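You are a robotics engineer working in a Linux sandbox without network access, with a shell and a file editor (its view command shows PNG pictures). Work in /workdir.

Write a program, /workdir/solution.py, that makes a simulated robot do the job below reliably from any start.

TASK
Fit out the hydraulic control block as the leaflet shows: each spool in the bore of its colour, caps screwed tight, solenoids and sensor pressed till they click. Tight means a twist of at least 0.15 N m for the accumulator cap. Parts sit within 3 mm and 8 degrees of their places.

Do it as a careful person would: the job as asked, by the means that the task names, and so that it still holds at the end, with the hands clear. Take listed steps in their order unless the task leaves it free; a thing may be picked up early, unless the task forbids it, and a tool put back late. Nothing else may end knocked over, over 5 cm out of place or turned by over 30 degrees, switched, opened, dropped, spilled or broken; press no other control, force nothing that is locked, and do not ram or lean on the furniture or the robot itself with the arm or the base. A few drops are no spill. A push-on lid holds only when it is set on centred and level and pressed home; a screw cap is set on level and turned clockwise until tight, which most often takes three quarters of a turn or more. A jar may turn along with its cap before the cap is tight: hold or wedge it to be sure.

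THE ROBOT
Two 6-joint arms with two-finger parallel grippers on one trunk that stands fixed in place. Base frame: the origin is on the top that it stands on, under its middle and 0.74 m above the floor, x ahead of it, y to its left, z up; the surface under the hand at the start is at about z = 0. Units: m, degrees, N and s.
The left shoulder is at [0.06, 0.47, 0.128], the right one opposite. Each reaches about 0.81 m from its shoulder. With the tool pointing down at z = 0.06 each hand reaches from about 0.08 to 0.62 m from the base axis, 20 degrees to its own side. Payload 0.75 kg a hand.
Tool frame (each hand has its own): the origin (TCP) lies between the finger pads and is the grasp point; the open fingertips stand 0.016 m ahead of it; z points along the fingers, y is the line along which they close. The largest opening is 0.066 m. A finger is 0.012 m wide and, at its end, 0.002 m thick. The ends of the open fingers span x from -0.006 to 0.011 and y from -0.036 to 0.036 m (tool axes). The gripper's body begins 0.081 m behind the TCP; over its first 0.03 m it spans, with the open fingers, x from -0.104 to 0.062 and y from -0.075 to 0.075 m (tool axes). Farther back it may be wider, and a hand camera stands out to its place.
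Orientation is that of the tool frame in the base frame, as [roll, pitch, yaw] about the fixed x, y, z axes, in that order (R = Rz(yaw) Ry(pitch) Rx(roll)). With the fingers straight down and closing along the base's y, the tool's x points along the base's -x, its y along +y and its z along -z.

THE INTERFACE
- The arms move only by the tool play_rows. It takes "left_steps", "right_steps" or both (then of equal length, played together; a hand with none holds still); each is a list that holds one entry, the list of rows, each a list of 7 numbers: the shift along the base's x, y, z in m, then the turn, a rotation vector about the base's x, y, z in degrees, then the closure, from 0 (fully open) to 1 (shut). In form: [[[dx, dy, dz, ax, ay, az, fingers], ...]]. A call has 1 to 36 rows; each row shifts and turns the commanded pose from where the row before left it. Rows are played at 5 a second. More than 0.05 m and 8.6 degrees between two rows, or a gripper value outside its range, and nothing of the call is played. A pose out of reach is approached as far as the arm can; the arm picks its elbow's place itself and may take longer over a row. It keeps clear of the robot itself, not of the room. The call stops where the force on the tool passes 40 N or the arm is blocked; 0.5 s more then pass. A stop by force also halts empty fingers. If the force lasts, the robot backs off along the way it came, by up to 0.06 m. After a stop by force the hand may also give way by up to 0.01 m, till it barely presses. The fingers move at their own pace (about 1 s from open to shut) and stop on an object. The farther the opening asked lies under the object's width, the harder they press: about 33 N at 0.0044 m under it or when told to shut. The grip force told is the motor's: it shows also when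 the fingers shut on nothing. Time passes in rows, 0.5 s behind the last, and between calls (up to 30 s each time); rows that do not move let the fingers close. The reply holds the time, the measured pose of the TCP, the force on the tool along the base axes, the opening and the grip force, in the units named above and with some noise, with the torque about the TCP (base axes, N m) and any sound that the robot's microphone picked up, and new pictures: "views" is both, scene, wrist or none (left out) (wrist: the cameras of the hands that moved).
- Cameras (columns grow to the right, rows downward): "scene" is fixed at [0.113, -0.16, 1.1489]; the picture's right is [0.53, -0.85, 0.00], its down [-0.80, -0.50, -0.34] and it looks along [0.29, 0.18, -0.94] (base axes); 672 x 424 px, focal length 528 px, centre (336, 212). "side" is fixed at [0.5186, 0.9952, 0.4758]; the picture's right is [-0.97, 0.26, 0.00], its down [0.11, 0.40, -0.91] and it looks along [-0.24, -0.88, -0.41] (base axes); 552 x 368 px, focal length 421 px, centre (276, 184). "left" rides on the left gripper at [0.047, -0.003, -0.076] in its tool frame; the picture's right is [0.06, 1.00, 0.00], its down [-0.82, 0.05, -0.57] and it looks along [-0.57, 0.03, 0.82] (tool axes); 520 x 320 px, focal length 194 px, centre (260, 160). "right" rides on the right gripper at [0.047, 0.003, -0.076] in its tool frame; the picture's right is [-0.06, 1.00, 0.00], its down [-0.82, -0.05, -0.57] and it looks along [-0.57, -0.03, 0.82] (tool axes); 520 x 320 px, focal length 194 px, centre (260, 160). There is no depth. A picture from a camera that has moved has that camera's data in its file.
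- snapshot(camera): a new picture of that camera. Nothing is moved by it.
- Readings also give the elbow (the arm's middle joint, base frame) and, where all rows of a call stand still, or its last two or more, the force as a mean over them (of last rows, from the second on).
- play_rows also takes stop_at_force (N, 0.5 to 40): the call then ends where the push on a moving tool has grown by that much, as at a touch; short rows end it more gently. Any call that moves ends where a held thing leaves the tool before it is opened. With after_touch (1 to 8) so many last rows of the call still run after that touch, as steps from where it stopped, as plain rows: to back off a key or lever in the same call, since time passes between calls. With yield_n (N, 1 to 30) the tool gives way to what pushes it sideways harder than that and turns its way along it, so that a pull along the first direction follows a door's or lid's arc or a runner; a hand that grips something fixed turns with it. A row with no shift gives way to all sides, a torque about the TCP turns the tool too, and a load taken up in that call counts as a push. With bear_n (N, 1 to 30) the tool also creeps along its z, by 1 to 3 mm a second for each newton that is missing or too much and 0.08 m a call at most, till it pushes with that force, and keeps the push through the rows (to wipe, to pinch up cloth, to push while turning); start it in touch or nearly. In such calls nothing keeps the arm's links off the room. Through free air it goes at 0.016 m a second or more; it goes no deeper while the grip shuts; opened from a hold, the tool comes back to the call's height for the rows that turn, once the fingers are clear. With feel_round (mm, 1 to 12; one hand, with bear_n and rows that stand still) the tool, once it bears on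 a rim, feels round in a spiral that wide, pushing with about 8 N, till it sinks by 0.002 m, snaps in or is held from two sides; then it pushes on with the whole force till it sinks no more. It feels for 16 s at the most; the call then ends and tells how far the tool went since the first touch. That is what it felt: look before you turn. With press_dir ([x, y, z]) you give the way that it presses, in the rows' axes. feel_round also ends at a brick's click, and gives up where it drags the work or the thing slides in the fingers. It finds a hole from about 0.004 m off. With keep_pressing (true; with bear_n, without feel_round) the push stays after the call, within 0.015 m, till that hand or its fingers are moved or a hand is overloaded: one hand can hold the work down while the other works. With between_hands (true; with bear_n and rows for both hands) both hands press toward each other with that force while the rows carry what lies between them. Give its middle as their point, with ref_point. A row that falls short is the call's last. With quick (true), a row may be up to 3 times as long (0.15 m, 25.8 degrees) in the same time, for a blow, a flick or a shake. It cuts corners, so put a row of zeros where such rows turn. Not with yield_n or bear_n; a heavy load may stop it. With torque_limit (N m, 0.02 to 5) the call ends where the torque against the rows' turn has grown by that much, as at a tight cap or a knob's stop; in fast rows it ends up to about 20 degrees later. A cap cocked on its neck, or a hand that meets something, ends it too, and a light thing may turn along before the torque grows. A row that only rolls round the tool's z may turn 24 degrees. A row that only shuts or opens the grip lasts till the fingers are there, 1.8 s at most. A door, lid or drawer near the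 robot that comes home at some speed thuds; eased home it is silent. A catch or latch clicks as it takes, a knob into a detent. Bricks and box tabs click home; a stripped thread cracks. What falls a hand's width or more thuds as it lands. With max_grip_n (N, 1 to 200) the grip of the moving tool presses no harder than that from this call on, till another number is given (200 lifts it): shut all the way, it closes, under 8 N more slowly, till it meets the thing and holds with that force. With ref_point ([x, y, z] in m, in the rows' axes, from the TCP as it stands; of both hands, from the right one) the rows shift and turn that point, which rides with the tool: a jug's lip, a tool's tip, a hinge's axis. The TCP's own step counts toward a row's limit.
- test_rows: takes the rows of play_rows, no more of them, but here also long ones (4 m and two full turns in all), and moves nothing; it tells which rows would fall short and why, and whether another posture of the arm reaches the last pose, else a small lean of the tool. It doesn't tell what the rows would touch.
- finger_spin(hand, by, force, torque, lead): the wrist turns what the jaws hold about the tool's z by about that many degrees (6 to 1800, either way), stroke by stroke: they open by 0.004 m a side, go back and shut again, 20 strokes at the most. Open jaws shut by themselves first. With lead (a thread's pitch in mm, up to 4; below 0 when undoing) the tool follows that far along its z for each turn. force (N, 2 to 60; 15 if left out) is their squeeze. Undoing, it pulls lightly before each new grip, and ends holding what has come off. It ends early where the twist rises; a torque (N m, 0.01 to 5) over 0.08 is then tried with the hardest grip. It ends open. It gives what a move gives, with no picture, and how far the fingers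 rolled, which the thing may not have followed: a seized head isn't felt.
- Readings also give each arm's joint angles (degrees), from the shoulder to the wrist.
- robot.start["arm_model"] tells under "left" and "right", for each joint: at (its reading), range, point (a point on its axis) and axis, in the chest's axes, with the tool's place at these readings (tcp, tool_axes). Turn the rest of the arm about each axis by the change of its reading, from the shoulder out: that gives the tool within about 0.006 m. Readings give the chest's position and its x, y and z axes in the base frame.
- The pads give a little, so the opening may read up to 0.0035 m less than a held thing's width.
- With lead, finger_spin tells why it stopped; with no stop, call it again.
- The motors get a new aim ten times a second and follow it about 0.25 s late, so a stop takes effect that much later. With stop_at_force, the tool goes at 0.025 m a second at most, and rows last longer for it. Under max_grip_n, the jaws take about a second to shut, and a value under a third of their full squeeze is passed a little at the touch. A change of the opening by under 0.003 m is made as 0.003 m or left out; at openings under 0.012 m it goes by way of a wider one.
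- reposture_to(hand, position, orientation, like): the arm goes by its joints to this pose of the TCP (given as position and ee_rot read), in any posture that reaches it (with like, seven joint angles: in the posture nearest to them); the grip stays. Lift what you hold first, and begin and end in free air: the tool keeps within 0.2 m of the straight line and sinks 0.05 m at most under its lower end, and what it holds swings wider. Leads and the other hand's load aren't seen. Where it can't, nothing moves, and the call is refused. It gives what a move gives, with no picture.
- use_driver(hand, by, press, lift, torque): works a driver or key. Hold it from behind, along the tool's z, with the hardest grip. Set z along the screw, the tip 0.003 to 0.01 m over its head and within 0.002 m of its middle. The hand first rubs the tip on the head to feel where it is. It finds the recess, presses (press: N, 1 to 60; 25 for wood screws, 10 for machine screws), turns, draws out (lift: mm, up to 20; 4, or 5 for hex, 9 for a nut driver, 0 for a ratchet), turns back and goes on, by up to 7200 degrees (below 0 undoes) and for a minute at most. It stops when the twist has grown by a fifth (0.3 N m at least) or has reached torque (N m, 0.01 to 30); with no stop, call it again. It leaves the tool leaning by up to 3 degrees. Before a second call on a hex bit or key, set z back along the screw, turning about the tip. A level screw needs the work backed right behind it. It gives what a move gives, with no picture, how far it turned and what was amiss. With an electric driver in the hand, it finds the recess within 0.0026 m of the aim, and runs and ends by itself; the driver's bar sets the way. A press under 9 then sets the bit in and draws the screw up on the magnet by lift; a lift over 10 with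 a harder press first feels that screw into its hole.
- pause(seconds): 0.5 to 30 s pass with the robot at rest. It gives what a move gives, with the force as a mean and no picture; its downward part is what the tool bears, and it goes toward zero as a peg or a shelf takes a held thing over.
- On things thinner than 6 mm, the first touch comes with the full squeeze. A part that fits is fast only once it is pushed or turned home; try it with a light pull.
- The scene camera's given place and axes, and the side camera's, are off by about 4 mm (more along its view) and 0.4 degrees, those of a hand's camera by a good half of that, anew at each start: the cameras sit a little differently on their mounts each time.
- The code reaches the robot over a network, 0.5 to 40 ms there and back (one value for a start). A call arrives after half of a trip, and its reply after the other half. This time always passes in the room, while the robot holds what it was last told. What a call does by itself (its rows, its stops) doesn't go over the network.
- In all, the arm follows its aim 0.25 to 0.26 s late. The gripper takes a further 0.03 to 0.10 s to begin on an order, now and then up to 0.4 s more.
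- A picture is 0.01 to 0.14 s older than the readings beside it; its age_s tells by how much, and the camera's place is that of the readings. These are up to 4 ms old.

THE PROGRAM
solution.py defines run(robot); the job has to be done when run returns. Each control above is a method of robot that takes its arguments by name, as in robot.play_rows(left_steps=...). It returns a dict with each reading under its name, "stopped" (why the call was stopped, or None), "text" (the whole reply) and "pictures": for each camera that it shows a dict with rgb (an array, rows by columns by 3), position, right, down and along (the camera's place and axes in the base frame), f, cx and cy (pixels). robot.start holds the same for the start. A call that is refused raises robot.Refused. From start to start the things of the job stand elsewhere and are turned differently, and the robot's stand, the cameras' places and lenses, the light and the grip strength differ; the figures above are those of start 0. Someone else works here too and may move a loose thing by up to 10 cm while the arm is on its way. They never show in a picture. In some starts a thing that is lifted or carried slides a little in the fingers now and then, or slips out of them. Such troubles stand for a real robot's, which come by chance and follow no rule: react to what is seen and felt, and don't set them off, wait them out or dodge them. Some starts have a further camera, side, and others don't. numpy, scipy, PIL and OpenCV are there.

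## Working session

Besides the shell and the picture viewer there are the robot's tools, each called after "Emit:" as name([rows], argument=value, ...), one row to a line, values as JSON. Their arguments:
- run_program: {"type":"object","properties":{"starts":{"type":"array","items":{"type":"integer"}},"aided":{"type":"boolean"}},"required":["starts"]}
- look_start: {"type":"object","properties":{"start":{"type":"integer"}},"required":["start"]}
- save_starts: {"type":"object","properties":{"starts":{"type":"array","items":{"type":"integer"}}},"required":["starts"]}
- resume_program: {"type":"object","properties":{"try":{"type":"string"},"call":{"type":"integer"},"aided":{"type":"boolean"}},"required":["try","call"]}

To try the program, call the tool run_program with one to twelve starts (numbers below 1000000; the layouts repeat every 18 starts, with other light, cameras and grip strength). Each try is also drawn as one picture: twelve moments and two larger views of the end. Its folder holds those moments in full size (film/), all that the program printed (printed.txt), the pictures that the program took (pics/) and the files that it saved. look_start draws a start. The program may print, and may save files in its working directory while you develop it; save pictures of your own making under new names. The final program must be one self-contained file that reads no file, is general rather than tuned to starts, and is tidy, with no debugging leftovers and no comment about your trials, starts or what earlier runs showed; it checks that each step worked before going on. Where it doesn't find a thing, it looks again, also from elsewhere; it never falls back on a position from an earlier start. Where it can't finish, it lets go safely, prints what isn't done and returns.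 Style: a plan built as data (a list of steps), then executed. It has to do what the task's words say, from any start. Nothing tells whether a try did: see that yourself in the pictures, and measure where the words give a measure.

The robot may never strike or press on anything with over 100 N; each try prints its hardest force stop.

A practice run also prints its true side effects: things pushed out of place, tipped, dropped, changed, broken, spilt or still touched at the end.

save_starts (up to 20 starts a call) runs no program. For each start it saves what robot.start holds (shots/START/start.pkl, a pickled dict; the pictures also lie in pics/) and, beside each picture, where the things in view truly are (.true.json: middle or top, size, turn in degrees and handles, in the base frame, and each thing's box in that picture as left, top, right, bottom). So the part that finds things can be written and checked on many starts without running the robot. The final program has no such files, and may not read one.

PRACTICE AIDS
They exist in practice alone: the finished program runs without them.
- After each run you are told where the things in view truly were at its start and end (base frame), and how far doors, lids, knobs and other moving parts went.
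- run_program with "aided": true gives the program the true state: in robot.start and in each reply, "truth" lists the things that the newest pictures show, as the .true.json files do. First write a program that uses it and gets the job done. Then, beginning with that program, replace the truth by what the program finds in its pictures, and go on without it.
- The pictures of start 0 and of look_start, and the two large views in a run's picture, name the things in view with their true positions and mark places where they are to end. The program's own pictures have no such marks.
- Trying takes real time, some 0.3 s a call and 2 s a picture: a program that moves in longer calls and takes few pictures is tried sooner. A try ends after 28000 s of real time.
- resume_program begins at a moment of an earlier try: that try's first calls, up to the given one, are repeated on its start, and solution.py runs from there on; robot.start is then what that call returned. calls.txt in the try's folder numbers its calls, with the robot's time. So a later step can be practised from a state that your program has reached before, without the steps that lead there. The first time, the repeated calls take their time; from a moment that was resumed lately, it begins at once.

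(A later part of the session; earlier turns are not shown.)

```bash
cd /workdir && cat src/k_job.py
```

```text
# ---------------------------------------------------------------- the job

ACCUMULATORS = ("left accumulator", "right accumulator")
# The leaflet's steps: what is done, with which part, at which bore.
PLAN = (
    *(("put in", "accumulator spring", bore) for bore in ACCUMULATORS),
    *(("put in", "piston", bore) for bore in ACCUMULATORS),
    *((action, "cap", bore) for bore in ACCUMULATORS for action in ("put in", "screw tight")),
    *(("put in", "valve spring", bore) for bore in COLOURS),
    *(("put in", f"{bore} spool", bore) for bore in COLOURS),
    *((action, "solenoid", bore) for bore in COLOURS for action in ("put in", "press home")),
    *((action, "strainer", "strainer") for action in ("put in", "push down")),
    *((action, "sensor", "sensor") for action in ("put in", "press home")))
CHAMFER = 1.5 * MM
# What fits a part by less than this share may be a shadow or a hole.
BELIEVED = 0.38
# How far round a place a close and a wide look reach.
CLOSE, WIDE = 0.035, 0.13
# Where a bore is felt for, along the fingers and across them. The load is measured anew for each return to the middle.
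SEARCH = np.array([(0, 0), (0, 0), (-1.5, 0), (1.5, 0), (0, 1.5), (0, -1.5),
                   (0, 0), (-2, 1.2), (2, -1.2), (-2, -1.2), (2, 1.2), (-4, 0), (4, 0)]) * MM
# The twist that a tight cap has to bear: the 0.15 N m asked for, the wrist's own friction and a reserve.
TIGHT = 0.21
# The most twist that a cap shows while it runs free.
RUNNING = 0.14
STROKE = 265 * DEG
MOST_MISHAPS = 6


class Job:
    """Carries out the steps of a plan.

    For the step in hand, `tried` holds the stances that a part was taken in, `released` whether it was let go in its
    bore, and `lost` where it was last known to be if it has gone astray."""

    def __init__(self, robot, plan):
        self.cell, self.steps = Cell(robot), list(plan)
        self.tried, self.lost, self.released = [], None, False
        self.actions = {"put in": self.put_in, "screw tight": self.screw_tight, "press home": self.press_home,
                        "push down": self.push_down}

    def needed(self, kind):
        return sum(step[:2] == ("put in", kind.name) for step in self.steps)

    def candidates(self, kind):
        """The likeliest loose parts of a kind, no more than the plan still needs."""
        parts = [part for part, share in self.cell.loose.items() if part.kind == kind and share > BELIEVED]
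        return sorted(parts, key=self.cell.loose.get, reverse=True)[:self.needed(kind)]

    def planner(self, kind, bore, least=ROOM):
        return Planner(self.cell.arms, kind, self.cell.mouth(bore), self.cell.solids, self.tried, least)

    def choose(self, kind, bore):
        """The way to go on with a part of this kind, or with one in its way, that has just been seen from close by."""
        seen, searches = [], 0
        for _ in range(12):
            planner, parts = self.planner(kind, bore), self.candidates(kind)
            unseen = [part for part in parts if part not in seen]
            move = (planner.plan([part for part in parts if ground_under(part.centre)])
                    or planner.plan([part for part in parts if part in seen]) or planner.plan(unseen))
            if move is None and unseen:
                seen += self.find_again(self.cell.nearest_arm(unseen[0].centre), unseen[0])
                continue
            move = move or self.clearing(parts, bore) or self.planner(kind, bore, BRUSHING).plan(parts)
            P('  plan', move and (move.take.arm.hand, move.part.kind.name, (move.part.centre * 1e3).round(), lean_of(move.take.held), round(move.cost, 1), move.rest and move.rest.centre))  # dev
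            if move is None:
                searches += 1
                if searches > 2:
                    break
                self.search(kind, searches * 10 * DEG)
                seen = []
            elif move.part in seen:
                return move
            else:
                seen += self.find_again(move.take.arm, move.part)
        raise Trouble(f"no {kind.name} was found that a hand can take")

    def clearing(self, parts, bore):
        """The move that takes away the nearest thing that can be moved from beside one of these parts, or None."""
        others = [other for kind in KINDS.values() for other in self.candidates(kind)]
        pairs = [(np.linalg.norm(part.centre - other.centre), other) for part in parts for other in others if other is not part]
        for distance, other in sorted(pairs, key=lambda pair: pair[0]):
            planner = self.planner(other.kind, bore)
            move = distance < 0.07 and planner.by_rest(other, planner.options(other))
            if move:
                return move
        return None

    def search(self, kind, swing):
        """Surveys the bench anew, and then looks closely at the things that can't be what they seem."""
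        cell = self.cell
        cell.survey(swing)
        if not self.candidates(kind):
            self.search_top(kind)
        known = [part for other in KINDS.values() for part in self.candidates(other)]
        for part in sorted(set(cell.loose) - set(known), key=cell.loose.get, reverse=True)[:8]:
            if not self.candidates(kind):
                cell.inspect(cell.nearest_arm(part.centre), part.centre, CLOSE, 2, kind)

    def search_top(self, kind):
        middle = on_block(self.cell.block, UP * BLOCK_TOP)
        self.cell.inspect(self.cell.nearest_arm(middle), middle, 0.11, 4, kind)

    def look_for(self, lost):
        """Searches the block, the bench round the place where a part was lost and then all the bench, till it shows."""
        cell, kind, spot = self.cell, lost.kind, lost.centre * [1, 1, 0]
        searches = (lambda: block_solids(cell.block)[0].distance(spot) < 0.06 and self.search_top(kind),
                    lambda: cell.inspect(cell.nearest_arm(spot), spot + UP * 0.01, WIDE, 5, kind), lambda: cell.survey(0))
        for search in searches:
            if len(self.candidates(kind)) < self.needed(kind):
                search()

    def find_again(self, arm, part):
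        """The parts that show where one was. If none of its kind does, all round there is searched."""
        cell = self.cell
        seen = cell.inspect(arm, part.centre, CLOSE, 2, part.kind)
        cell.loose.pop(part, None)
        if any(other.kind == part.kind and cell.loose[other] > BELIEVED for other in seen):
            return seen
        return [other for other in cell.inspect(arm, part.centre, WIDE, 5, part.kind) if part.meets(other)]

    def pick(self, part, take):
        """Takes a loose part. Tells whether it was where it had been seen and is now in the hand."""
        cell, arm = self.cell, take.arm
        self.tried.append(take)
        arm.grip(take.gap)
        cell.travel(arm, take.posture(APPROACH))
        view = cell.labelled(arm.look(), ground_under(part.centre))
        if not still_there(part, view):
            P('  NOT THERE')  # dev
            return False
        exact = polish(part, cell.close_ups + [view], cell.ledges)
        goal = take.position + (exact.centre - part.centre) * [1, 1, 0.5], take.axes
        arm.glide(take.over(APPROACH), goal)
        P('  grip: polish', (exact.centre - part.centre) * 1e3, 'miss', (arm.pose[0] - goal[0]) * 1e3)  # dev
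        miss = (arm.pose[0] - goal[0]) * UP
        if 1.5 * MM < abs(miss[2]) < 5 * MM:
            arm.glide(arm.pose, (goal[0] - miss * 0.6, goal[1]))
            P('   miss', (arm.pose[0] - goal[0]) * 1e3)  # dev
        held = exact.seen_from(*arm.pose)
        if arm.pose[0][2] - goal[0][2] < 3 * MM:
            arm.grip(0)
        if arm.holds(take.held):
            del cell.loose[part]
            axis = take.held.axis if take.held.endwise else held.axis * np.sign(held.axis @ take.held.axis) * [1, 0, 1]
            arm.load = Part(part.kind, held.centre * [1, 0, 1], unit(axis))
        else:
            P('  NO HOLD', arm.gap)  # dev
            arm.grip(take.gap)
        arm.glide(goal, take.over(APPROACH))
        return arm.load is not None

    def seen_load(self, arm):
        """The load as the hand camera shows it."""
        if not arm.holds(arm.load):
            raise Trouble(f"the {arm.load.kind.name} has left the hand")
        if arm.load.endwise:
            return arm.load
        seen = measure_held(arm.load, arm.look(), arm.calibration.camera(np.zeros(3), np.eye(3)))
        P('  held', arm.load.centre * 1e3, lean_of(arm.load), '->', seen.centre * 1e3, lean_of(seen), truth_in_hand(arm, seen))  # dev
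        return seen

    def line_up(self, arm, find_stance, doubted=False):
        """Carries the load over the place that `find_stance` has for it. Returns the stance there, or None.

        A load that may have slid in the fingers is first measured over the plain bench, where its edges show best."""
        if doubted:
            P('  doubted')  # dev
            self.cell.park(arm)
            arm.load = self.seen_load(arm)
        stance = find_stance(arm.load)
        if stance is not None:
            self.cell.travel(arm, stance.posture(APPROACH))
            slide = np.linalg.norm(self.seen_load(arm).rims() - arm.load.rims(), axis=1).max()
            if slide > 2.5 * MM and not doubted:
                return self.line_up(arm, find_stance, True)
        return stance

    def set_down(self, arm, rest=None):
        """Lays the load on the bench, at the given place if that can be done."""
        cell, kind = self.cell, arm.load.kind
        axes = [UP] * (not kind.lies) + [heading(a) for a in np.arange(0, 360, 30) * DEG]
        spots = resting_places(kind, cell.arms, cell.solids(), arm.pose[0] * [1, 1, 0])[:12]
        for rest in [rest] * (rest is not None) + [Part.resting(kind, *spot[:2], axis) for axis in axes for spot in spots]:
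            stance = self.line_up(arm, lambda held: best_stance(arm, held, rest, cell.solids()))
            if stance is not None:
                arm.glide(stance.over(APPROACH), stance.over(-MM))
                arm.grip(stance.gap)
                arm.load, cell.loose[rest] = None, 1.0
                arm.glide(stance.over(-MM), stance.over(APPROACH))
                return
        raise Trouble(f"there is no place to lay the {kind.name} down")

    def fetch(self, kind, bore):
        """Takes a part, by way of a resting place where it must. Returns the arm that has it."""
        for _ in range(8):
            move = self.choose(kind, bore)
            if self.pick(move.part, move.take):
                if move.rest is None:
                    return move.take.arm
                self.set_down(move.take.arm, move.rest)
        raise Trouble(f"no {kind.name} could be taken")

    def enter(self, stance, mouth, offset):
        """Lowers the foot of the load into a bore, aiming so far beside its middle. Tells whether it went in."""
        arm, foot, depth = stance.arm, stance.held.point(0), entry_depth(stance.held)
        q = arm.calibration.joints(stance.position + offset + UP * (depth - CHAMFER), stance.axes)
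        arm.follow([arm.swung(q, foot, mouth[2] + 12 * MM)[0]])
        arm.centre(foot, mouth + offset - UP * CHAMFER)
        for goal in (5 * MM, depth) if depth > 7.5 * MM else (depth,):
            for push in (0, 2 * MM, 4 * MM):
                arm.swing(foot, mouth[2] - goal - push)
                P('   down %.1f' % (goal * 1e3), (arm.place(foot) - mouth) * 1e3)  # dev
                if arm.place(foot)[2] < mouth[2] - goal + 1.8 * MM:
                    break
            else:
                return depth < 2 * CHAMFER
        return True

    def let_go(self, stance):
        """Opens the hand on an entered part. One that should sink is felt for, and is held again if it has stuck."""
        arm, kind = stance.arm, stance.held.kind
        arm.grip(stance.gap)
        if kind.seat is None:
            arm.grip(0)
            if arm.holds(stance.held):
                P('  STUCK', arm.gap)  # dev
                return
            P('  after', arm.gap) if arm.gap > 0.001 else 0  # dev
            arm.grip(stance.gap)
        arm.load, self.released = None, True

    def put_in(self, kind, bore):
        cell, mouth = self.cell, self.cell.mouth(bore)
        arm = self.fetch(kind, bore)
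        for number, (forth, aside) in enumerate(SEARCH):
            doubted = number > 0 and not (forth or aside)
            stance = self.line_up(arm, lambda held: entry_stance(arm, held, mouth, cell.solids()), doubted)
            if stance is None:
                break
            across = unit(stance.axes[:, 1] * [1, 1, 0])
            cell.link.heard = ""
            P('  enter', forth * 1e3, aside * 1e3)  # dev
            if self.enter(stance, mouth, forth * np.cross(across, UP) + aside * across):
                self.let_go(stance)
            arm.glide(arm.pose, stance.over(APPROACH))
            if arm.load is None:
                cell.fit(kind, bore)
                clear = clear_round(mouth, cell.labelled(arm.look(), BLOCK_TOP))
                P('  truth', clear, truth_near(arm, mouth))  # dev
                if clear or self.in_bore(kind, bore):
                    return
                break
        raise Trouble(f"the {kind.name} didn't go into its bore")

    def in_bore(self, kind, bore, missed=False):
        """Looks from several sides for a part that should be in its bore, and tells whether it is.

        One that lies astray counts as loose. One that doesn't show is lost if the fingers have missed it, too."""
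        cell, mouth = self.cell, self.cell.mouth(bore)
        cell.fitted.pop(bore, None)
        found = cell.inspect(cell.nearest_arm(mouth), mouth + UP * 0.01, CLOSE, 2, kind)
        inside, self.released = not found and not missed, False
        for part in found if kind.seat else ():
            offset = part.point(0) - mouth
            if part.axis[2] > np.cos(9 * DEG) and np.hypot(*offset[:2]) < 2.5 * MM and offset[2] < -MM:
                del cell.loose[part]
                inside = True
        if inside:
            cell.fit(kind, bore)
        else:
            self.lost = Part.entered(kind, mouth, 0)
        return inside

    def reach_fitted(self, bore, holds):
        """The best stance that has the part in a bore in one of these ways."""
        cell, part = self.cell, self.cell.fitted[bore]
        stance = cheapest(best_stance(arm, held, part, cell.solids(part)) for arm in cell.arms for held in holds)
        if stance is None:
            raise Trouble(f"no hand gets at the {part.kind.name}")
        return stance

    def twists(self, arm):
        """The twists that a held cap shows while the wrist turns on in small steps, till it has twice borne enough."""
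        start, twists = arm.joints, []
        while len(twists) < 8 and np.sum(np.array(twists) > TIGHT) < 2:
            arm.follow([arm.rolled(start, (len(twists) + 1) * 3 * DEG - STROKE / 2)])
            twists.append(arm.twist)
        P('    twist', np.array(twists))  # dev
        return np.array(twists)

    def screw_tight(self, kind, bore):
        """Turns a cap in long strokes of the wrist till it resists, and then tries with a new grip whether it is tight."""
        stance = self.reach_fitted(bore, [Part(kind, (PAD[2] + kind.seat + 5 * MM - kind.length / 2) * UP, -UP)])
        arm, resists = stance.arm, False
        low, raised, high = (arm.rolled(stance.posture(height), -STROKE / 2) for height in (0, 6 * MM, APPROACH))
        arm.grip(stance.gap)
        self.cell.travel(arm, high)
        for _ in range(12):
            arm.glide(arm.pose, arm.calibration.tool(low))
            arm.grip(0)
            P('  stroke', (arm.pose[0] - stance.position) * 1e3, arm.gap)  # dev
            if not arm.holds(stance.held):
                raise Missing("the cap isn't where the fingers shut")
            if resists:
                twists = self.twists(arm)
                if np.sum(twists > TIGHT) >= 2:
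                    arm.grip(stance.gap)
                    arm.glide(arm.pose, (stance.over(APPROACH)[0], arm.pose[1]))
                    P('  truth', truth_near(arm, self.cell.mouth(bore)))  # dev
                    return
                resists = twists.max() > RUNNING
            else:
                stroke = arm.leading(ramp(arm.joints, arm.rolled(arm.joints, STROKE / 2), 7.9 * DEG))[:-2]
                resists = not arm.play(arm.rows(stroke), torque_limit=0.17) or arm.twist > RUNNING
                P('    rolled to %.0f' % (arm.joints[5] * arm.kinematics.signs[5] / DEG), (arm.pose[0] - stance.position) * 1e3, arm.gap, arm.twist)  # dev
            arm.grip(stance.gap)
            arm.follow(ramp(arm.joints, raised, 7.5 * DEG))
        raise Trouble("the cap doesn't get tight")

    def press(self, kind, bore, forces, done):
        """Presses on a part with the shut fingertips, harder and harder, till `done` says so of their height over its seat."""
        top = self.cell.fitted[bore].point(kind.length)
        stance = self.reach_fitted(bore, [in_hand(replace(kind, grip=kind.length), lean) for lean in LEANS[:7]])
        arm, tip = stance.arm, PAD - [np.clip(30 * stance.axes[2, 0], -4.5, 4.5) * MM, 0, 0]
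        self.cell.travel(arm, arm.swung(stance.posture(0), tip, top[2] + APPROACH)[0])
        arm.grip(0)
        arm.swing(tip, top[2] + 15 * MM)
        arm.centre(tip, top)
        touch = arm.swung(arm.joints, tip, top[2])[0]
        for force in forces:
            arm.press(touch, tip, force)
            height = arm.place(tip)[2] - top[2]
            P('  press', force, arm.hand, lean_of(stance.held), (arm.place(tip) - top) * 1e3, arm.read('ft_force'))  # dev
            if done(height) or height < -5 * MM:
                break
        arm.glide(arm.pose, stance.over(APPROACH))
        if not done(height) and height < -5 * MM:
            raise Missing(f"the {kind.name} isn't under the fingertips")
        if not done(height):
            raise Trouble(f"the {kind.name} didn't go home")

    def press_home(self, kind, bore):
        self.press(kind, bore, (10, 15, 20, 26, 33), lambda height: "snap" in self.cell.link.heard)

    def push_down(self, kind, bore):
        self.press(kind, bore, (8, 12, 16), lambda height: abs(height) < 2.5 * MM)

    def free_hands(self):
        """Lifts the hands clear and lays down what they hold."""
        for arm in sorted(self.cell.arms, key=lambda arm: arm.load is None):
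            if arm.load and not arm.holds(arm.load):
                self.lost, arm.load = arm.load.moved(*arm.pose), None
                P('  lost at', self.lost.centre * 1e3)  # dev
            if arm.load is None and arm.closure == 1:
                arm.grip(min(arm.gap + 10 * MM, OPENING))
            if arm.command is None or arm.pose[0][2] < 0.14:
                arm.back_off(UP * APPROACH)
            if arm.load:
                self.set_down(arm)

    def recover(self, trouble):
        """After a mishap: frees the hands, sees whether the step's part is in its bore, and looks for what is lost."""
        self.free_hands()
        action, name, bore = self.steps[0]
        if action == "put in":
            if self.released and self.in_bore(KINDS[name], bore):
                del self.steps[0]
        elif not self.in_bore(KINDS[name], bore, isinstance(trouble, Missing)):
            self.steps.insert(0, ("put in", name, bore))
        if self.lost:
            self.look_for(self.lost)
            self.lost = None

    def work(self):
        """Carries out the steps in their order, each until it has worked."""
        mishaps, fewest = 0, len(self.steps)
        while self.steps:
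            try:
                checkpoint(self)  # dev
                (action, name, bore), self.released = self.steps[0], False
                self.actions[action](KINDS[name], bore)
                del self.steps[0]
            except Trouble as trouble:
                P('TROUBLE', trouble)  # dev
                mishaps = self.overcome(trouble, mishaps)
            if len(self.steps) < fewest:
                mishaps, fewest, self.tried = 0, len(self.steps), []

    def overcome(self, trouble, mishaps):
        """Recovers from a trouble, and from any that the recovery meets. Returns the count of the step's mishaps."""
        while mishaps < MOST_MISHAPS:
            mishaps += 1
            try:
                self.recover(trouble)
                return mishaps
            except Trouble as further:
                P('TROUBLE in recovery', further)  # dev
                trouble = further
        raise trouble

    def finish(self):
        for arm in self.cell.arms:
            self.cell.park(arm)


def run(robot):
    job = Job(robot, PLAN)
    for stage in ((job.cell.prepare, job.work), (job.free_hands, job.finish)):
        try:
            for task in stage:
                task()
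        except Trouble as trouble:
            print(f"Stopped, because {trouble}.")
    for action, name, bore in job.steps:
        print(f"Not done: {action}, {name}, {bore} bore.")
```

```bash
cd /workdir && cat src/a_geom.py src/b_block.py src/c_calib.py src/c_space.py
```

```text
"""Fits out the hydraulic control block in the order of its leaflet."""
import time  # dev
from dataclasses import dataclass, replace
from functools import cached_property
from itertools import product

import cv2
import numpy as np
from scipy.optimize import least_squares
from scipy.spatial.transform import Rotation

MM = 1e-3
DEG = np.pi / 180
UP = np.array([0.0, 0.0, 1.0])
HANDS = ("left", "right")


# ---------------------------------------------------------------- geometry

def rot_y(angle):
    c, s = np.cos(angle), np.sin(angle)
    return np.array([[c, 0, s], [0, 1, 0], [-s, 0, c]])


def rot_z(angle):
    c, s = np.cos(angle), np.sin(angle)
    return np.array([[c, -s, 0], [s, c, 0], [0, 0, 1]])


def from_rotvec(vector):
    return cv2.Rodrigues(np.asarray(vector, float))[0]


def to_rotvec(matrix):
    return Rotation.from_matrix(matrix).as_rotvec()


def unit(vector):
    return np.asarray(vector, float) / np.linalg.norm(vector)


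def heading(angle):
    return np.array([np.cos(angle), np.sin(angle), 0.0])


def tool_axes(azimuth, tilt=0.0):
    """Fingers down, the hand camera facing `azimuth`, the fingertips swung that way by `tilt`."""
    return rot_z(azimuth) @ rot_y(-tilt) @ np.diag([-1.0, 1.0, -1.0])


class Kinematics:
    """A six-joint arm with a spherical wrist, measured from the robot's own arm model."""

    def __init__(self, model, chest):
        used = [0, 1, 3, 4, 5, 6]
        points, axes = np.array(model["point"])[used], np.array(model["axis"])[used]
        self.shoulder = points[1] + np.round(chest, 3)
        side = np.sign(axes[0, 2])
        self.signs = np.array([side, 1, 1, side, 1, side])
        self.upper = np.linalg.norm(points[2] - points[1])
        self.fore = np.linalg.norm(points[4] - points[2])
        self.tool = np.linalg.norm(np.array(model["tcp"]) - points[4])
        self.crank = np.arccos((points[2] - points[1])[2] / self.upper)
        lean = np.sign((points[2] - points[1]) @ heading(np.radians(model["at"][0]) * side))
        self.crank = lean * self.crank - np.radians(model["at"][1])

    def chain(self, q):
        """Elbow, wrist and TCP positions and the tool's axes."""
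        q = q * self.signs
        waist = rot_z(q[0])
        elbow = self.shoulder + (waist @ rot_y(q[1] + self.crank))[:, 2] * self.upper
        forearm = waist @ rot_y(q[1] + q[2])
        wrist = elbow + forearm[:, 2] * self.fore
        axes = forearm @ rot_z(q[3]) @ rot_y(q[4]) @ rot_z(q[5])
        return elbow, wrist, wrist + axes[:, 2] * self.tool, axes

    def forward(self, q):
        return self.chain(q)[2:]

    def inverse(self, position, axes):
        """The elbow-up joint angles for a pose, or None if it is too far."""
        w = position - self.tool * axes[:, 2] - self.shoulder
        radius, a, b = np.hypot(w[0], w[1]), self.upper, self.fore
        cosine = (w @ w - a * a - b * b) / (2 * a * b)
        if abs(cosine) > 1:
            return None
        bend = np.arccos(cosine)
        q0 = np.arctan2(w[1], w[0])
        q1 = np.arctan2(radius, w[2]) - np.arctan2(b * np.sin(bend), a + b * cosine) - self.crank
        q2 = bend + self.crank
        m = (rot_z(q0) @ rot_y(q1 + q2)).T @ axes
        wrist = np.arctan2(m[1, 2], m[0, 2]), np.arccos(np.clip(m[2, 2], -1, 1)), np.arctan2(m[2, 1], -m[2, 0])
        return np.array([q0, q1, q2, *wrist]) * self.signs


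@dataclass(eq=False)
class View:
    """A picture with its camera's place; the columns of `axes` are right, down and along."""
    rgb: np.ndarray
    position: np.ndarray
    axes: np.ndarray
    f: float
    centre: np.ndarray
    hand: str = None
    joints: np.ndarray = None
    gap: float = None
    free: np.ndarray = None
    labels: np.ndarray = None

    @classmethod
    def of(cls, picture):
        axes = Rotation.from_matrix(np.array([picture[k] for k in ("right", "down", "along")]).T).as_matrix()
        return cls(np.asarray(picture["rgb"]), np.array(picture["position"], float), axes, picture["f"],
                   np.array([picture["cx"], picture["cy"]]) - 0.5)

    def project(self, points):
        local = (np.asarray(points) - self.position) @ self.axes
        depth = local[..., 2:]
        return np.where(depth > 0.01, self.f * local[..., :2] / np.maximum(depth, 0.01) + self.centre, -1e4)

    def rays(self, pixels):
        flat = (np.asarray(pixels, float) - self.centre) / self.f
        return np.concatenate([flat, np.ones_like(flat[..., :1])], -1) @ self.axes.T

    def on_plane(self, pixels, height):
        rays = self.rays(pixels)
        return self.position + rays * ((height - self.position[2]) / np.minimum(rays[..., 2:], -1e-6))

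    def sees(self, pixels):
        """Which pixels lie in the picture and are not hidden by the fingers."""
        free = np.ones(self.rgb.shape[:2], np.uint8) if self.free is None else self.free.astype(np.uint8)
        return sample(free, pixels, cv2.INTER_NEAREST, cv2.BORDER_CONSTANT) > 0


def clearance(mask):
    """How many pixels away from each pixel the nearest one of the mask is."""
    return cv2.distanceTransform(np.uint8(mask == 0), cv2.DIST_L2, 5)


def sample(image, pixels, how=cv2.INTER_LINEAR, border=cv2.BORDER_REPLICATE):
    """The image's values at an array of (column, row) positions."""
    grid = np.asarray(pixels, np.float32)
    flat = grid.reshape(-1, grid.shape[-2], 2) if grid.ndim > 2 else grid.reshape(1, -1, 2)
    return cv2.remap(image, flat, None, how, borderMode=border).reshape(grid.shape[:-1] + image.shape[2:])


# ---------------------------------------------------------------- the block

BLOCK_TOP = 76 * MM
BLOCK_HALF = np.array([55, 105]) * MM
RING_RADIUS = 17 * MM
COLOURS = ("red", "green", "blue", "gold")
# Each bore's place on the top and the radius of its mouth, in mm.
LAYOUT = {"red": (27.5, 75, 9.5), "green": (27.5, 25, 9.5), "blue": (27.5, -25, 9.5), "gold": (27.5, -75, 9.5),
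          "left accumulator": (-27.5, 75, 13.5), "strainer": (-27.5, 25, 11.5), "sensor": (-27.5, -25, 6.5),
          "right accumulator": (-27.5, -75, 13.5)}
BORES = {name: np.array([x * MM, y * MM, BLOCK_TOP]) for name, (x, y, _) in LAYOUT.items()}


def on_block(block, local):
    """Base coordinates of points given in the frame of a block that stands at (x, y, yaw)."""
    return np.asarray(local) @ rot_z(block[2]).T + [block[0], block[1], 0]


def ground_under(point):
    return BLOCK_TOP if point[2] > 0.8 * BLOCK_TOP else 0.0


def ring_tints(rgb):
    """How strongly each pixel shows the red, green, blue and gold of the rings."""
    r, g, b = np.moveaxis(rgb.astype(np.float32), -1, 0)
    tints = [r - np.maximum(g, b) - 0.7 * np.abs(g - b), g - np.maximum(r, b), b - np.maximum(r, g),
             np.minimum(r, g) - b - 0.7 * np.abs(r - g)]
    return [np.clip((t - 12) / 25, 0, 1) for t in tints]


def ring_scores(view, xs, ys):
    """For each colour, how well a ring centred on each grid point fits the picture."""
    step = xs[1] - xs[0]
    grid = np.stack([*np.meshgrid(xs, ys, indexing="ij"), np.full((len(xs), len(ys)), BLOCK_TOP)], -1)
    pixels = view.project(grid)
    seen = view.sees(pixels)
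    span = np.arange(-26 * MM, 26.1 * MM, step)
    radius = np.hypot(*np.meshgrid(span, span))
    band = (np.abs(radius - RING_RADIUS) < 2.6 * MM).astype(np.float32)
    rest = ((radius < 12 * MM) | ((radius > 22 * MM) & (radius < 26 * MM))).astype(np.float32)
    kernel = band / band.sum() - 1.5 * rest / rest.sum()
    return [cv2.filter2D(sample(t, pixels) * seen, -1, kernel) for t in ring_tints(view.rgb)]


def find_block(view):
    """The block's (x, y, yaw) from its row of coloured rings, or None if they don't show."""
    step = 2 * MM
    xs, ys = np.arange(0.1, 0.7, step), np.arange(-0.4, 0.4, step)
    scores = [np.clip(cv2.dilate(s, np.ones((3, 3))), 0, 0.4) for s in ring_scores(view, xs, ys)]
    best = (0, None)
    for yaw in np.arange(-180, 180, 2) * DEG:
        shifts = [on_block((0, 0, yaw), BORES[c])[:2] / step for c in COLOURS]
        stack = np.array([cv2.warpAffine(s, np.float32([[1, 0, -dy], [0, 1, -dx]]), s.shape[::-1])
                          for s, (dx, dy) in zip(scores, shifts)])
        total = np.sqrt(stack).sum(0)
        i, j = np.unravel_index(total.argmax(), total.shape)
        if total[i, j] > best[0] and (stack[:, i, j] > 0.08).sum() >= 3:
            best = (total[i, j], np.array([xs[i], ys[j], yaw]))
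    return best[1]


def ring_centres(view, block):
    """(block point, pixel) for the middle of each ring that shows near where it is expected."""
    step = 1.5 * MM
    xs, ys = (np.arange(-0.15, 0.15, step) + c for c in block[:2])
    found = []
    for colour, score in zip(COLOURS, ring_scores(view, xs, ys)):
        x, y, _ = on_block(block, BORES[colour])
        score = score * (np.hypot(*np.meshgrid(xs - x, ys - y, indexing="ij")) < 0.05)
        i, j = np.unravel_index(score.argmax(), score.shape)
        if score[i, j] > 0.22:
            found.append((BORES[colour], view.project([xs[i], ys[j], BLOCK_TOP])))
    return found


def block_edges(view, block, reach):
    """Points of the rings and of the top's outline with the pixels where they show.

    Each is looked for across its line, up to `reach` from where it is expected.
    Returns block points, pixels, the lines' normals in the picture and weights."""
    angles = np.arange(0, 360, 9) * DEG
    radial = np.stack([np.cos(angles), np.sin(angles), 0 * angles], -1)
    points = [BORES[c] + RING_RADIUS * radial for c in COLOURS]
    normals = [radial] * 4
    for axis in (0, 1):
        along = np.arange(-BLOCK_HALF[1 - axis] + 0.01, BLOCK_HALF[1 - axis] - 0.009, 0.005)
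        for sign in (-1, 1):
            side = np.full((len(along), 3), BLOCK_TOP)
            side[:, axis], side[:, 1 - axis] = sign * BLOCK_HALF[axis], along
            points.append(side)
            normals.append(np.tile(sign * np.eye(3)[axis], (len(along), 1)))
    points, normals = np.vstack(points), np.vstack(normals)
    step, half = 0.2 * MM, 16
    offsets = np.arange(-round(reach / step) - half, round(reach / step) + half + 1) * step
    pixels = view.project(on_block(block, points[:, None] + offsets[:, None] * normals[:, None]))
    seen = view.sees(pixels).all(1)
    rgb = sample(view.rgb.astype(np.float32), pixels)
    tints = ring_tints(rgb)
    span = np.arange(-half, half + 1) * step
    ridge = np.exp(-0.5 * (span / (1.5 * MM)) ** 2) * (1 - (span / (1.5 * MM)) ** 2)
    ridge -= ridge.mean()
    edge = -span * np.exp(-0.5 * (span / (0.7 * MM)) ** 2)
    kept = []
    for i in np.flatnonzero(seen):
        ring = i // len(angles)
        kernel = -ridge if ring < 4 else edge
        response = np.correlate(rgb[i].min(1), kernel / np.abs(kernel).sum() * 2)
        k = response.argmax()
        if not 0 < k < len(response) - 1 or response[k] < 20:
            continue
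        if ring < 4 and tints[ring][i, k + half] < 0.3:
            continue
        a, b, c = response[k - 1:k + 2]
        offset = offsets[k + half] + step * 0.5 * (a - c) / (a - 2 * b + c)
        spot = points[i] + offset * normals[i]
        here, beside = view.project(on_block(block, [spot, spot + MM * np.cross(UP, normals[i])]))
        tangent = unit(beside - here)
        kept.append([*points[i], *here, tangent[1], -tangent[0], 1.0 if ring < 4 else 0.4])
    kept = np.array(kept).reshape(-1, 8)
    return kept[:, :3], kept[:, 3:5], kept[:, 5:7], kept[:, 7]


# ---------------------------------------------------------------- calibration

class Calibration:
    """Where an arm and its camera truly are.

    The errors are the joints' offsets, the shift and turn of the camera's mount, and the shift and tilt of the arm's foot."""
    SPREAD = np.array([2.5 * DEG] * 6 + [2.5 * MM] * 3 + [0.25 * DEG] * 3 + [3 * MM, 3 * MM, 1.2 * MM] + [0.35 * DEG] * 2)

    def __init__(self, kinematics, tool_pose, view):
        position, axes = tool_pose
        self.kinematics = kinematics
        self.mount = axes.T @ (view.position - position), axes.T @ view.axes
        self.set(np.zeros(len(self.SPREAD)))

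    def set(self, errors):
        self.errors = errors
        self.tilt = from_rotvec([*errors[15:], 0])
        self.shift = errors[12:15] + self.kinematics.shoulder - self.tilt @ self.kinematics.shoulder

    def chain(self, joints):
        """The true elbow, wrist and TCP positions and the tool's axes at these joint readings."""
        *points, axes = self.kinematics.chain(joints + self.errors[:6])
        return *(np.array(points) @ self.tilt.T + self.shift), self.tilt @ axes

    def tool(self, joints):
        return self.chain(joints)[2:]

    def joints(self, position, axes):
        """The joint readings that put the tool at a true pose, or None."""
        q = self.kinematics.inverse((position - self.shift) @ self.tilt, self.tilt.T @ axes)
        return None if q is None else q - self.errors[:6]

    def camera(self, position, axes):
        return (position + axes @ (self.mount[0] + self.errors[6:9]),
                axes @ self.mount[1] @ from_rotvec(self.errors[9:12]))

    def locate(self, view):
        view.position, view.axes = self.camera(*self.tool(view.joints))
        return view

    def prepare(self, view, margin=2.5):
        """Gives a hand camera's view its true place and masks the fingers, with a margin in pixels."""
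        view.free = finger_mask(view, *self.camera(np.zeros(3), np.eye(3)), margin)
        return self.locate(view)


@dataclass
class Fix:
    """A camera's pose in the block's frame as one picture shows it; `root` weighs a miss of that pose."""
    view: View
    position: np.ndarray
    axes: np.ndarray
    root: np.ndarray


def resect(view, block, points, pixels, normals, weights, noise):
    """Fits the camera's pose to block points that show at the given pixels, across the given normals."""
    back = rot_z(-block[2])
    position, axes = back @ (view.position - [block[0], block[1], 0]), back @ view.axes
    loose = np.diag([1 / 0.05 ** 2] * 3 + [1 / 0.2 ** 2] * 3)
    for width in (30, 10, 4, 2, 2, 2):
        arms = points - position
        local = arms @ axes
        flat = local[:, :2] / local[:, 2:]
        miss = ((view.f * flat + view.centre - pixels) * normals).sum(1)
        slope = np.c_[normals, -(normals * flat).sum(1)] * view.f / local[:, 2:] @ axes.T
        jacobian = np.c_[-slope, np.cross(slope, arms)]
        trust = (weights / noise) ** 2 / (1 + (miss / noise / width) ** 2)
        information = jacobian.T * trust @ jacobian + loose
        step = -np.linalg.solve(information, jacobian.T @ (trust * miss))
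        position, axes = position + step[:3], from_rotvec(step[3:]) @ axes
    reading = np.diag([(0.2 * MM) ** 2] * 3 + [(0.05 * DEG) ** 2] * 3)
    root = np.linalg.cholesky(np.linalg.inv(np.linalg.inv(information) + reading)).T
    return Fix(view, position, axes, root)


def rough_fix(view, block):
    found = ring_centres(view, block)
    if len(found) < 3:
        return None
    points, pixels = (np.repeat(column, 2, axis=0) for column in zip(*found))
    return resect(view, block, points, pixels, np.tile(np.eye(2), (len(found), 1)), 1.0, 1.5)


def fine_fix(view, block, reach=2.5 * MM):
    edges = block_edges(view, block, reach)
    return resect(view, block, *edges, 0.3) if len(edges[0]) >= 30 else None


def adjust(calibrations, block, fixes):
    """Fits both arms' errors and the block's pose to the fixes. Returns that pose and each fix's miss."""
    spread = np.r_[Calibration.SPREAD, Calibration.SPREAD, 0.02, 0.02, 5 * DEG]

    def unpack(x):
        for hand, errors in zip(HANDS, np.split((x * spread)[:-3], 2)):
            calibrations[hand].set(errors)
        return block + (x * spread)[-3:]

    def misses(x):
        *middle, yaw = unpack(x)
        back, rows = rot_z(-yaw), []
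        for fix in fixes:
            view = calibrations[fix.view.hand].locate(fix.view)
            turn = cv2.Rodrigues(back @ view.axes @ fix.axes.T)[0].ravel()
            rows.append(fix.root @ np.r_[back @ (view.position - [*middle, 0]) - fix.position, turn])
        return np.array(rows)

    x = np.r_[calibrations["left"].errors, calibrations["right"].errors, 0, 0, 0] / spread
    for width in (1000, 10, 4):
        trust = 1 / np.sqrt(1 + (misses(x) ** 2).sum(1, keepdims=True) / width ** 2)
        x = least_squares(lambda y: np.r_[(misses(y) * trust).ravel(), y], x, max_nfev=4).x
    return unpack(x), np.linalg.norm(misses(x), axis=1)


def calibrate(calibrations, block, views):
    """Calibrates the arms on pictures of the block. Returns its pose, the fixes and their misses."""
    for measure, margin in ((rough_fix, 6), (rough_fix, 6), (lambda v, b: fine_fix(v, b, 4 * MM), 10), (fine_fix, 5)):
        fixes = [measure(calibrations[view.hand].prepare(view, margin), block) for view in views]
        fixes = [fix for fix in fixes if fix is not None]
        if not fixes:
            return block, [], np.zeros(0)
        block, misses = adjust(calibrations, block, fixes)
    return block, fixes, misses


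# ---------------------------------------------------------------- room and hand

@dataclass
class Solid:
    """A box whose edges along its z are rounded; rounded all the way it is a cylinder."""
    centre: np.ndarray
    axes: np.ndarray
    half: np.ndarray
    rounding: float = 0.0

    @classmethod
    def standing(cls, x, y, yaw, half, height, rounding=0.0):
        return cls(np.array([x, y, height / 2]), rot_z(yaw), np.array([*half, height / 2]), rounding)

    def distance(self, points):
        local = np.abs((points - self.centre) @ self.axes) - self.half
        x, y, z = local[..., 0] + self.rounding, local[..., 1] + self.rounding, local[..., 2]
        side = np.hypot(np.maximum(x, 0), np.maximum(y, 0)) + np.minimum(np.maximum(x, y), 0) - self.rounding
        return np.hypot(np.maximum(side, 0), np.maximum(z, 0)) + np.minimum(np.maximum(side, z), 0)

    def lattice(self, step):
        """Points all over the box."""
        spans = [np.linspace(-h, h, int(np.ceil(2 * h / step)) + 1) for h in self.half]
        local = np.stack(np.meshgrid(*spans), -1).reshape(-1, 3)
        return local[(np.abs(local) > self.half - 1e-9).any(1)] @ self.axes.T + self.centre


# Whatever lies on the bench or on the block is lower than this.
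CLUTTER_HEIGHT = 55 * MM
CLUTTER = Solid.standing(0.4, 0, 0, (1, 1), CLUTTER_HEIGHT)


def tool_box(low, high):
    low, high = np.array(low) * MM, np.array(high) * MM
    return Solid((low + high) / 2, np.eye(3), (high - low) / 2).lattice(13 * MM)


# A finger's sections in the tool frame: z, its two ends in x, its inner and outer face beyond half the opening.
FINGER = np.array([[16, -3, 9, 0, 2.5], [8, -6, 10, 1, 4.5], [0, -9, 12, 2, 7], [-10, -14, 14, 3, 11],
                   [-20, -19, 18, 4, 15], [-32, -24, 22, 6, 20], [-45, -29, 27, 7, 25], [-60, -26, 26, 7, 25]]) * MM
HAND_BODY = np.vstack([tool_box((-25, -75, -100), (25, 75, -72)), tool_box((-40, -25, -130), (30, 25, -100)),
                       tool_box((40, -12, -90), (63, 12, -66)), tool_box((-112, -23, -130), (-55, 23, -91))])
PAD = np.array([3, 0, 16]) * MM


def finger_points(gap, side):
    return np.array([[x, side * (gap / 2 + y), z] for z, back, front, inner, outer in FINGER
                     for x in np.linspace(back, front, 2 + int((front - back) / 0.008)) for y in (inner, outer)])


def hand_shape(gap, load=None):
    """Points of the hand and of a part that it holds, in the tool frame, and how much room each needs around it."""
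    fingers = np.vstack([finger_points(gap, side) for side in (-1, 1)])
    carried = np.zeros((0, 3)) if load is None else load.rims()
    needs = np.r_[(PAD[2] - fingers[:, 2]) * 0.03, np.full(len(HAND_BODY), 5 * MM), np.zeros(len(carried))]
    return np.vstack([fingers, HAND_BODY, carried]), needs


def room_for(points, needs, solids, enough=0.04):
    """The least room left between the points and the solids or the bench, up to `enough`."""
    middle = (points.min(0) + points.max(0)) / 2
    reach = np.linalg.norm(points - middle, axis=1).max() + needs.max()
    least = min(enough, (points[:, 2] - needs).min())
    for solid in solids:
        if solid.distance(middle) < reach + least:
            least = min(least, (solid.distance(points) - needs).min())
    return least


def finger_mask(view, offset, axes, margin):
    """The pixels that the fingers leave free for a camera at this place in the tool frame."""
    own = View(view.rgb, offset, axes, view.f, view.centre)
    mask = np.zeros(view.rgb.shape[:2], np.uint8)
    for side in (-1, 1):
        points = finger_points(view.gap, side)
        for z0, z1 in zip(FINGER[:-1, 0], FINGER[1:, 0]):
            piece = own.project(points[(points[:, 2] <= z0) & (points[:, 2] >= z1)])
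            cv2.fillConvexPoly(mask, cv2.convexHull(piece.round().astype(np.int32)), 1)
        foot = own.project(points[points[:, 2] <= -45 * MM])
        foot = np.vstack([foot, foot + [0, 400], foot + [side * 400, 200]])
        cv2.fillConvexPoly(mask, cv2.convexHull(foot.round().astype(np.int32)), 1)
    return clearance(mask) > margin


def covered(view, solids):
    """The pixels in which one of the solids stands."""
    mask = np.zeros(view.rgb.shape[:2], np.uint8)
    for solid in solids:
        pixels = view.project(solid.lattice(max(solid.half.max() / 4, 0.01)))
        pixels = pixels[pixels[:, 0] > -9999]
        if len(pixels) > 2:
            cv2.fillConvexPoly(mask, cv2.convexHull(pixels.round().astype(np.int32)), 1)
    return mask > 0


def blocked(starts, ends, solids):
    """Which of the straight lines between these points run through one of the solids."""
    points = np.linspace(starts, ends, 24)
    return np.min([solid.distance(points) for solid in solids], 0).min(0) < 0
```

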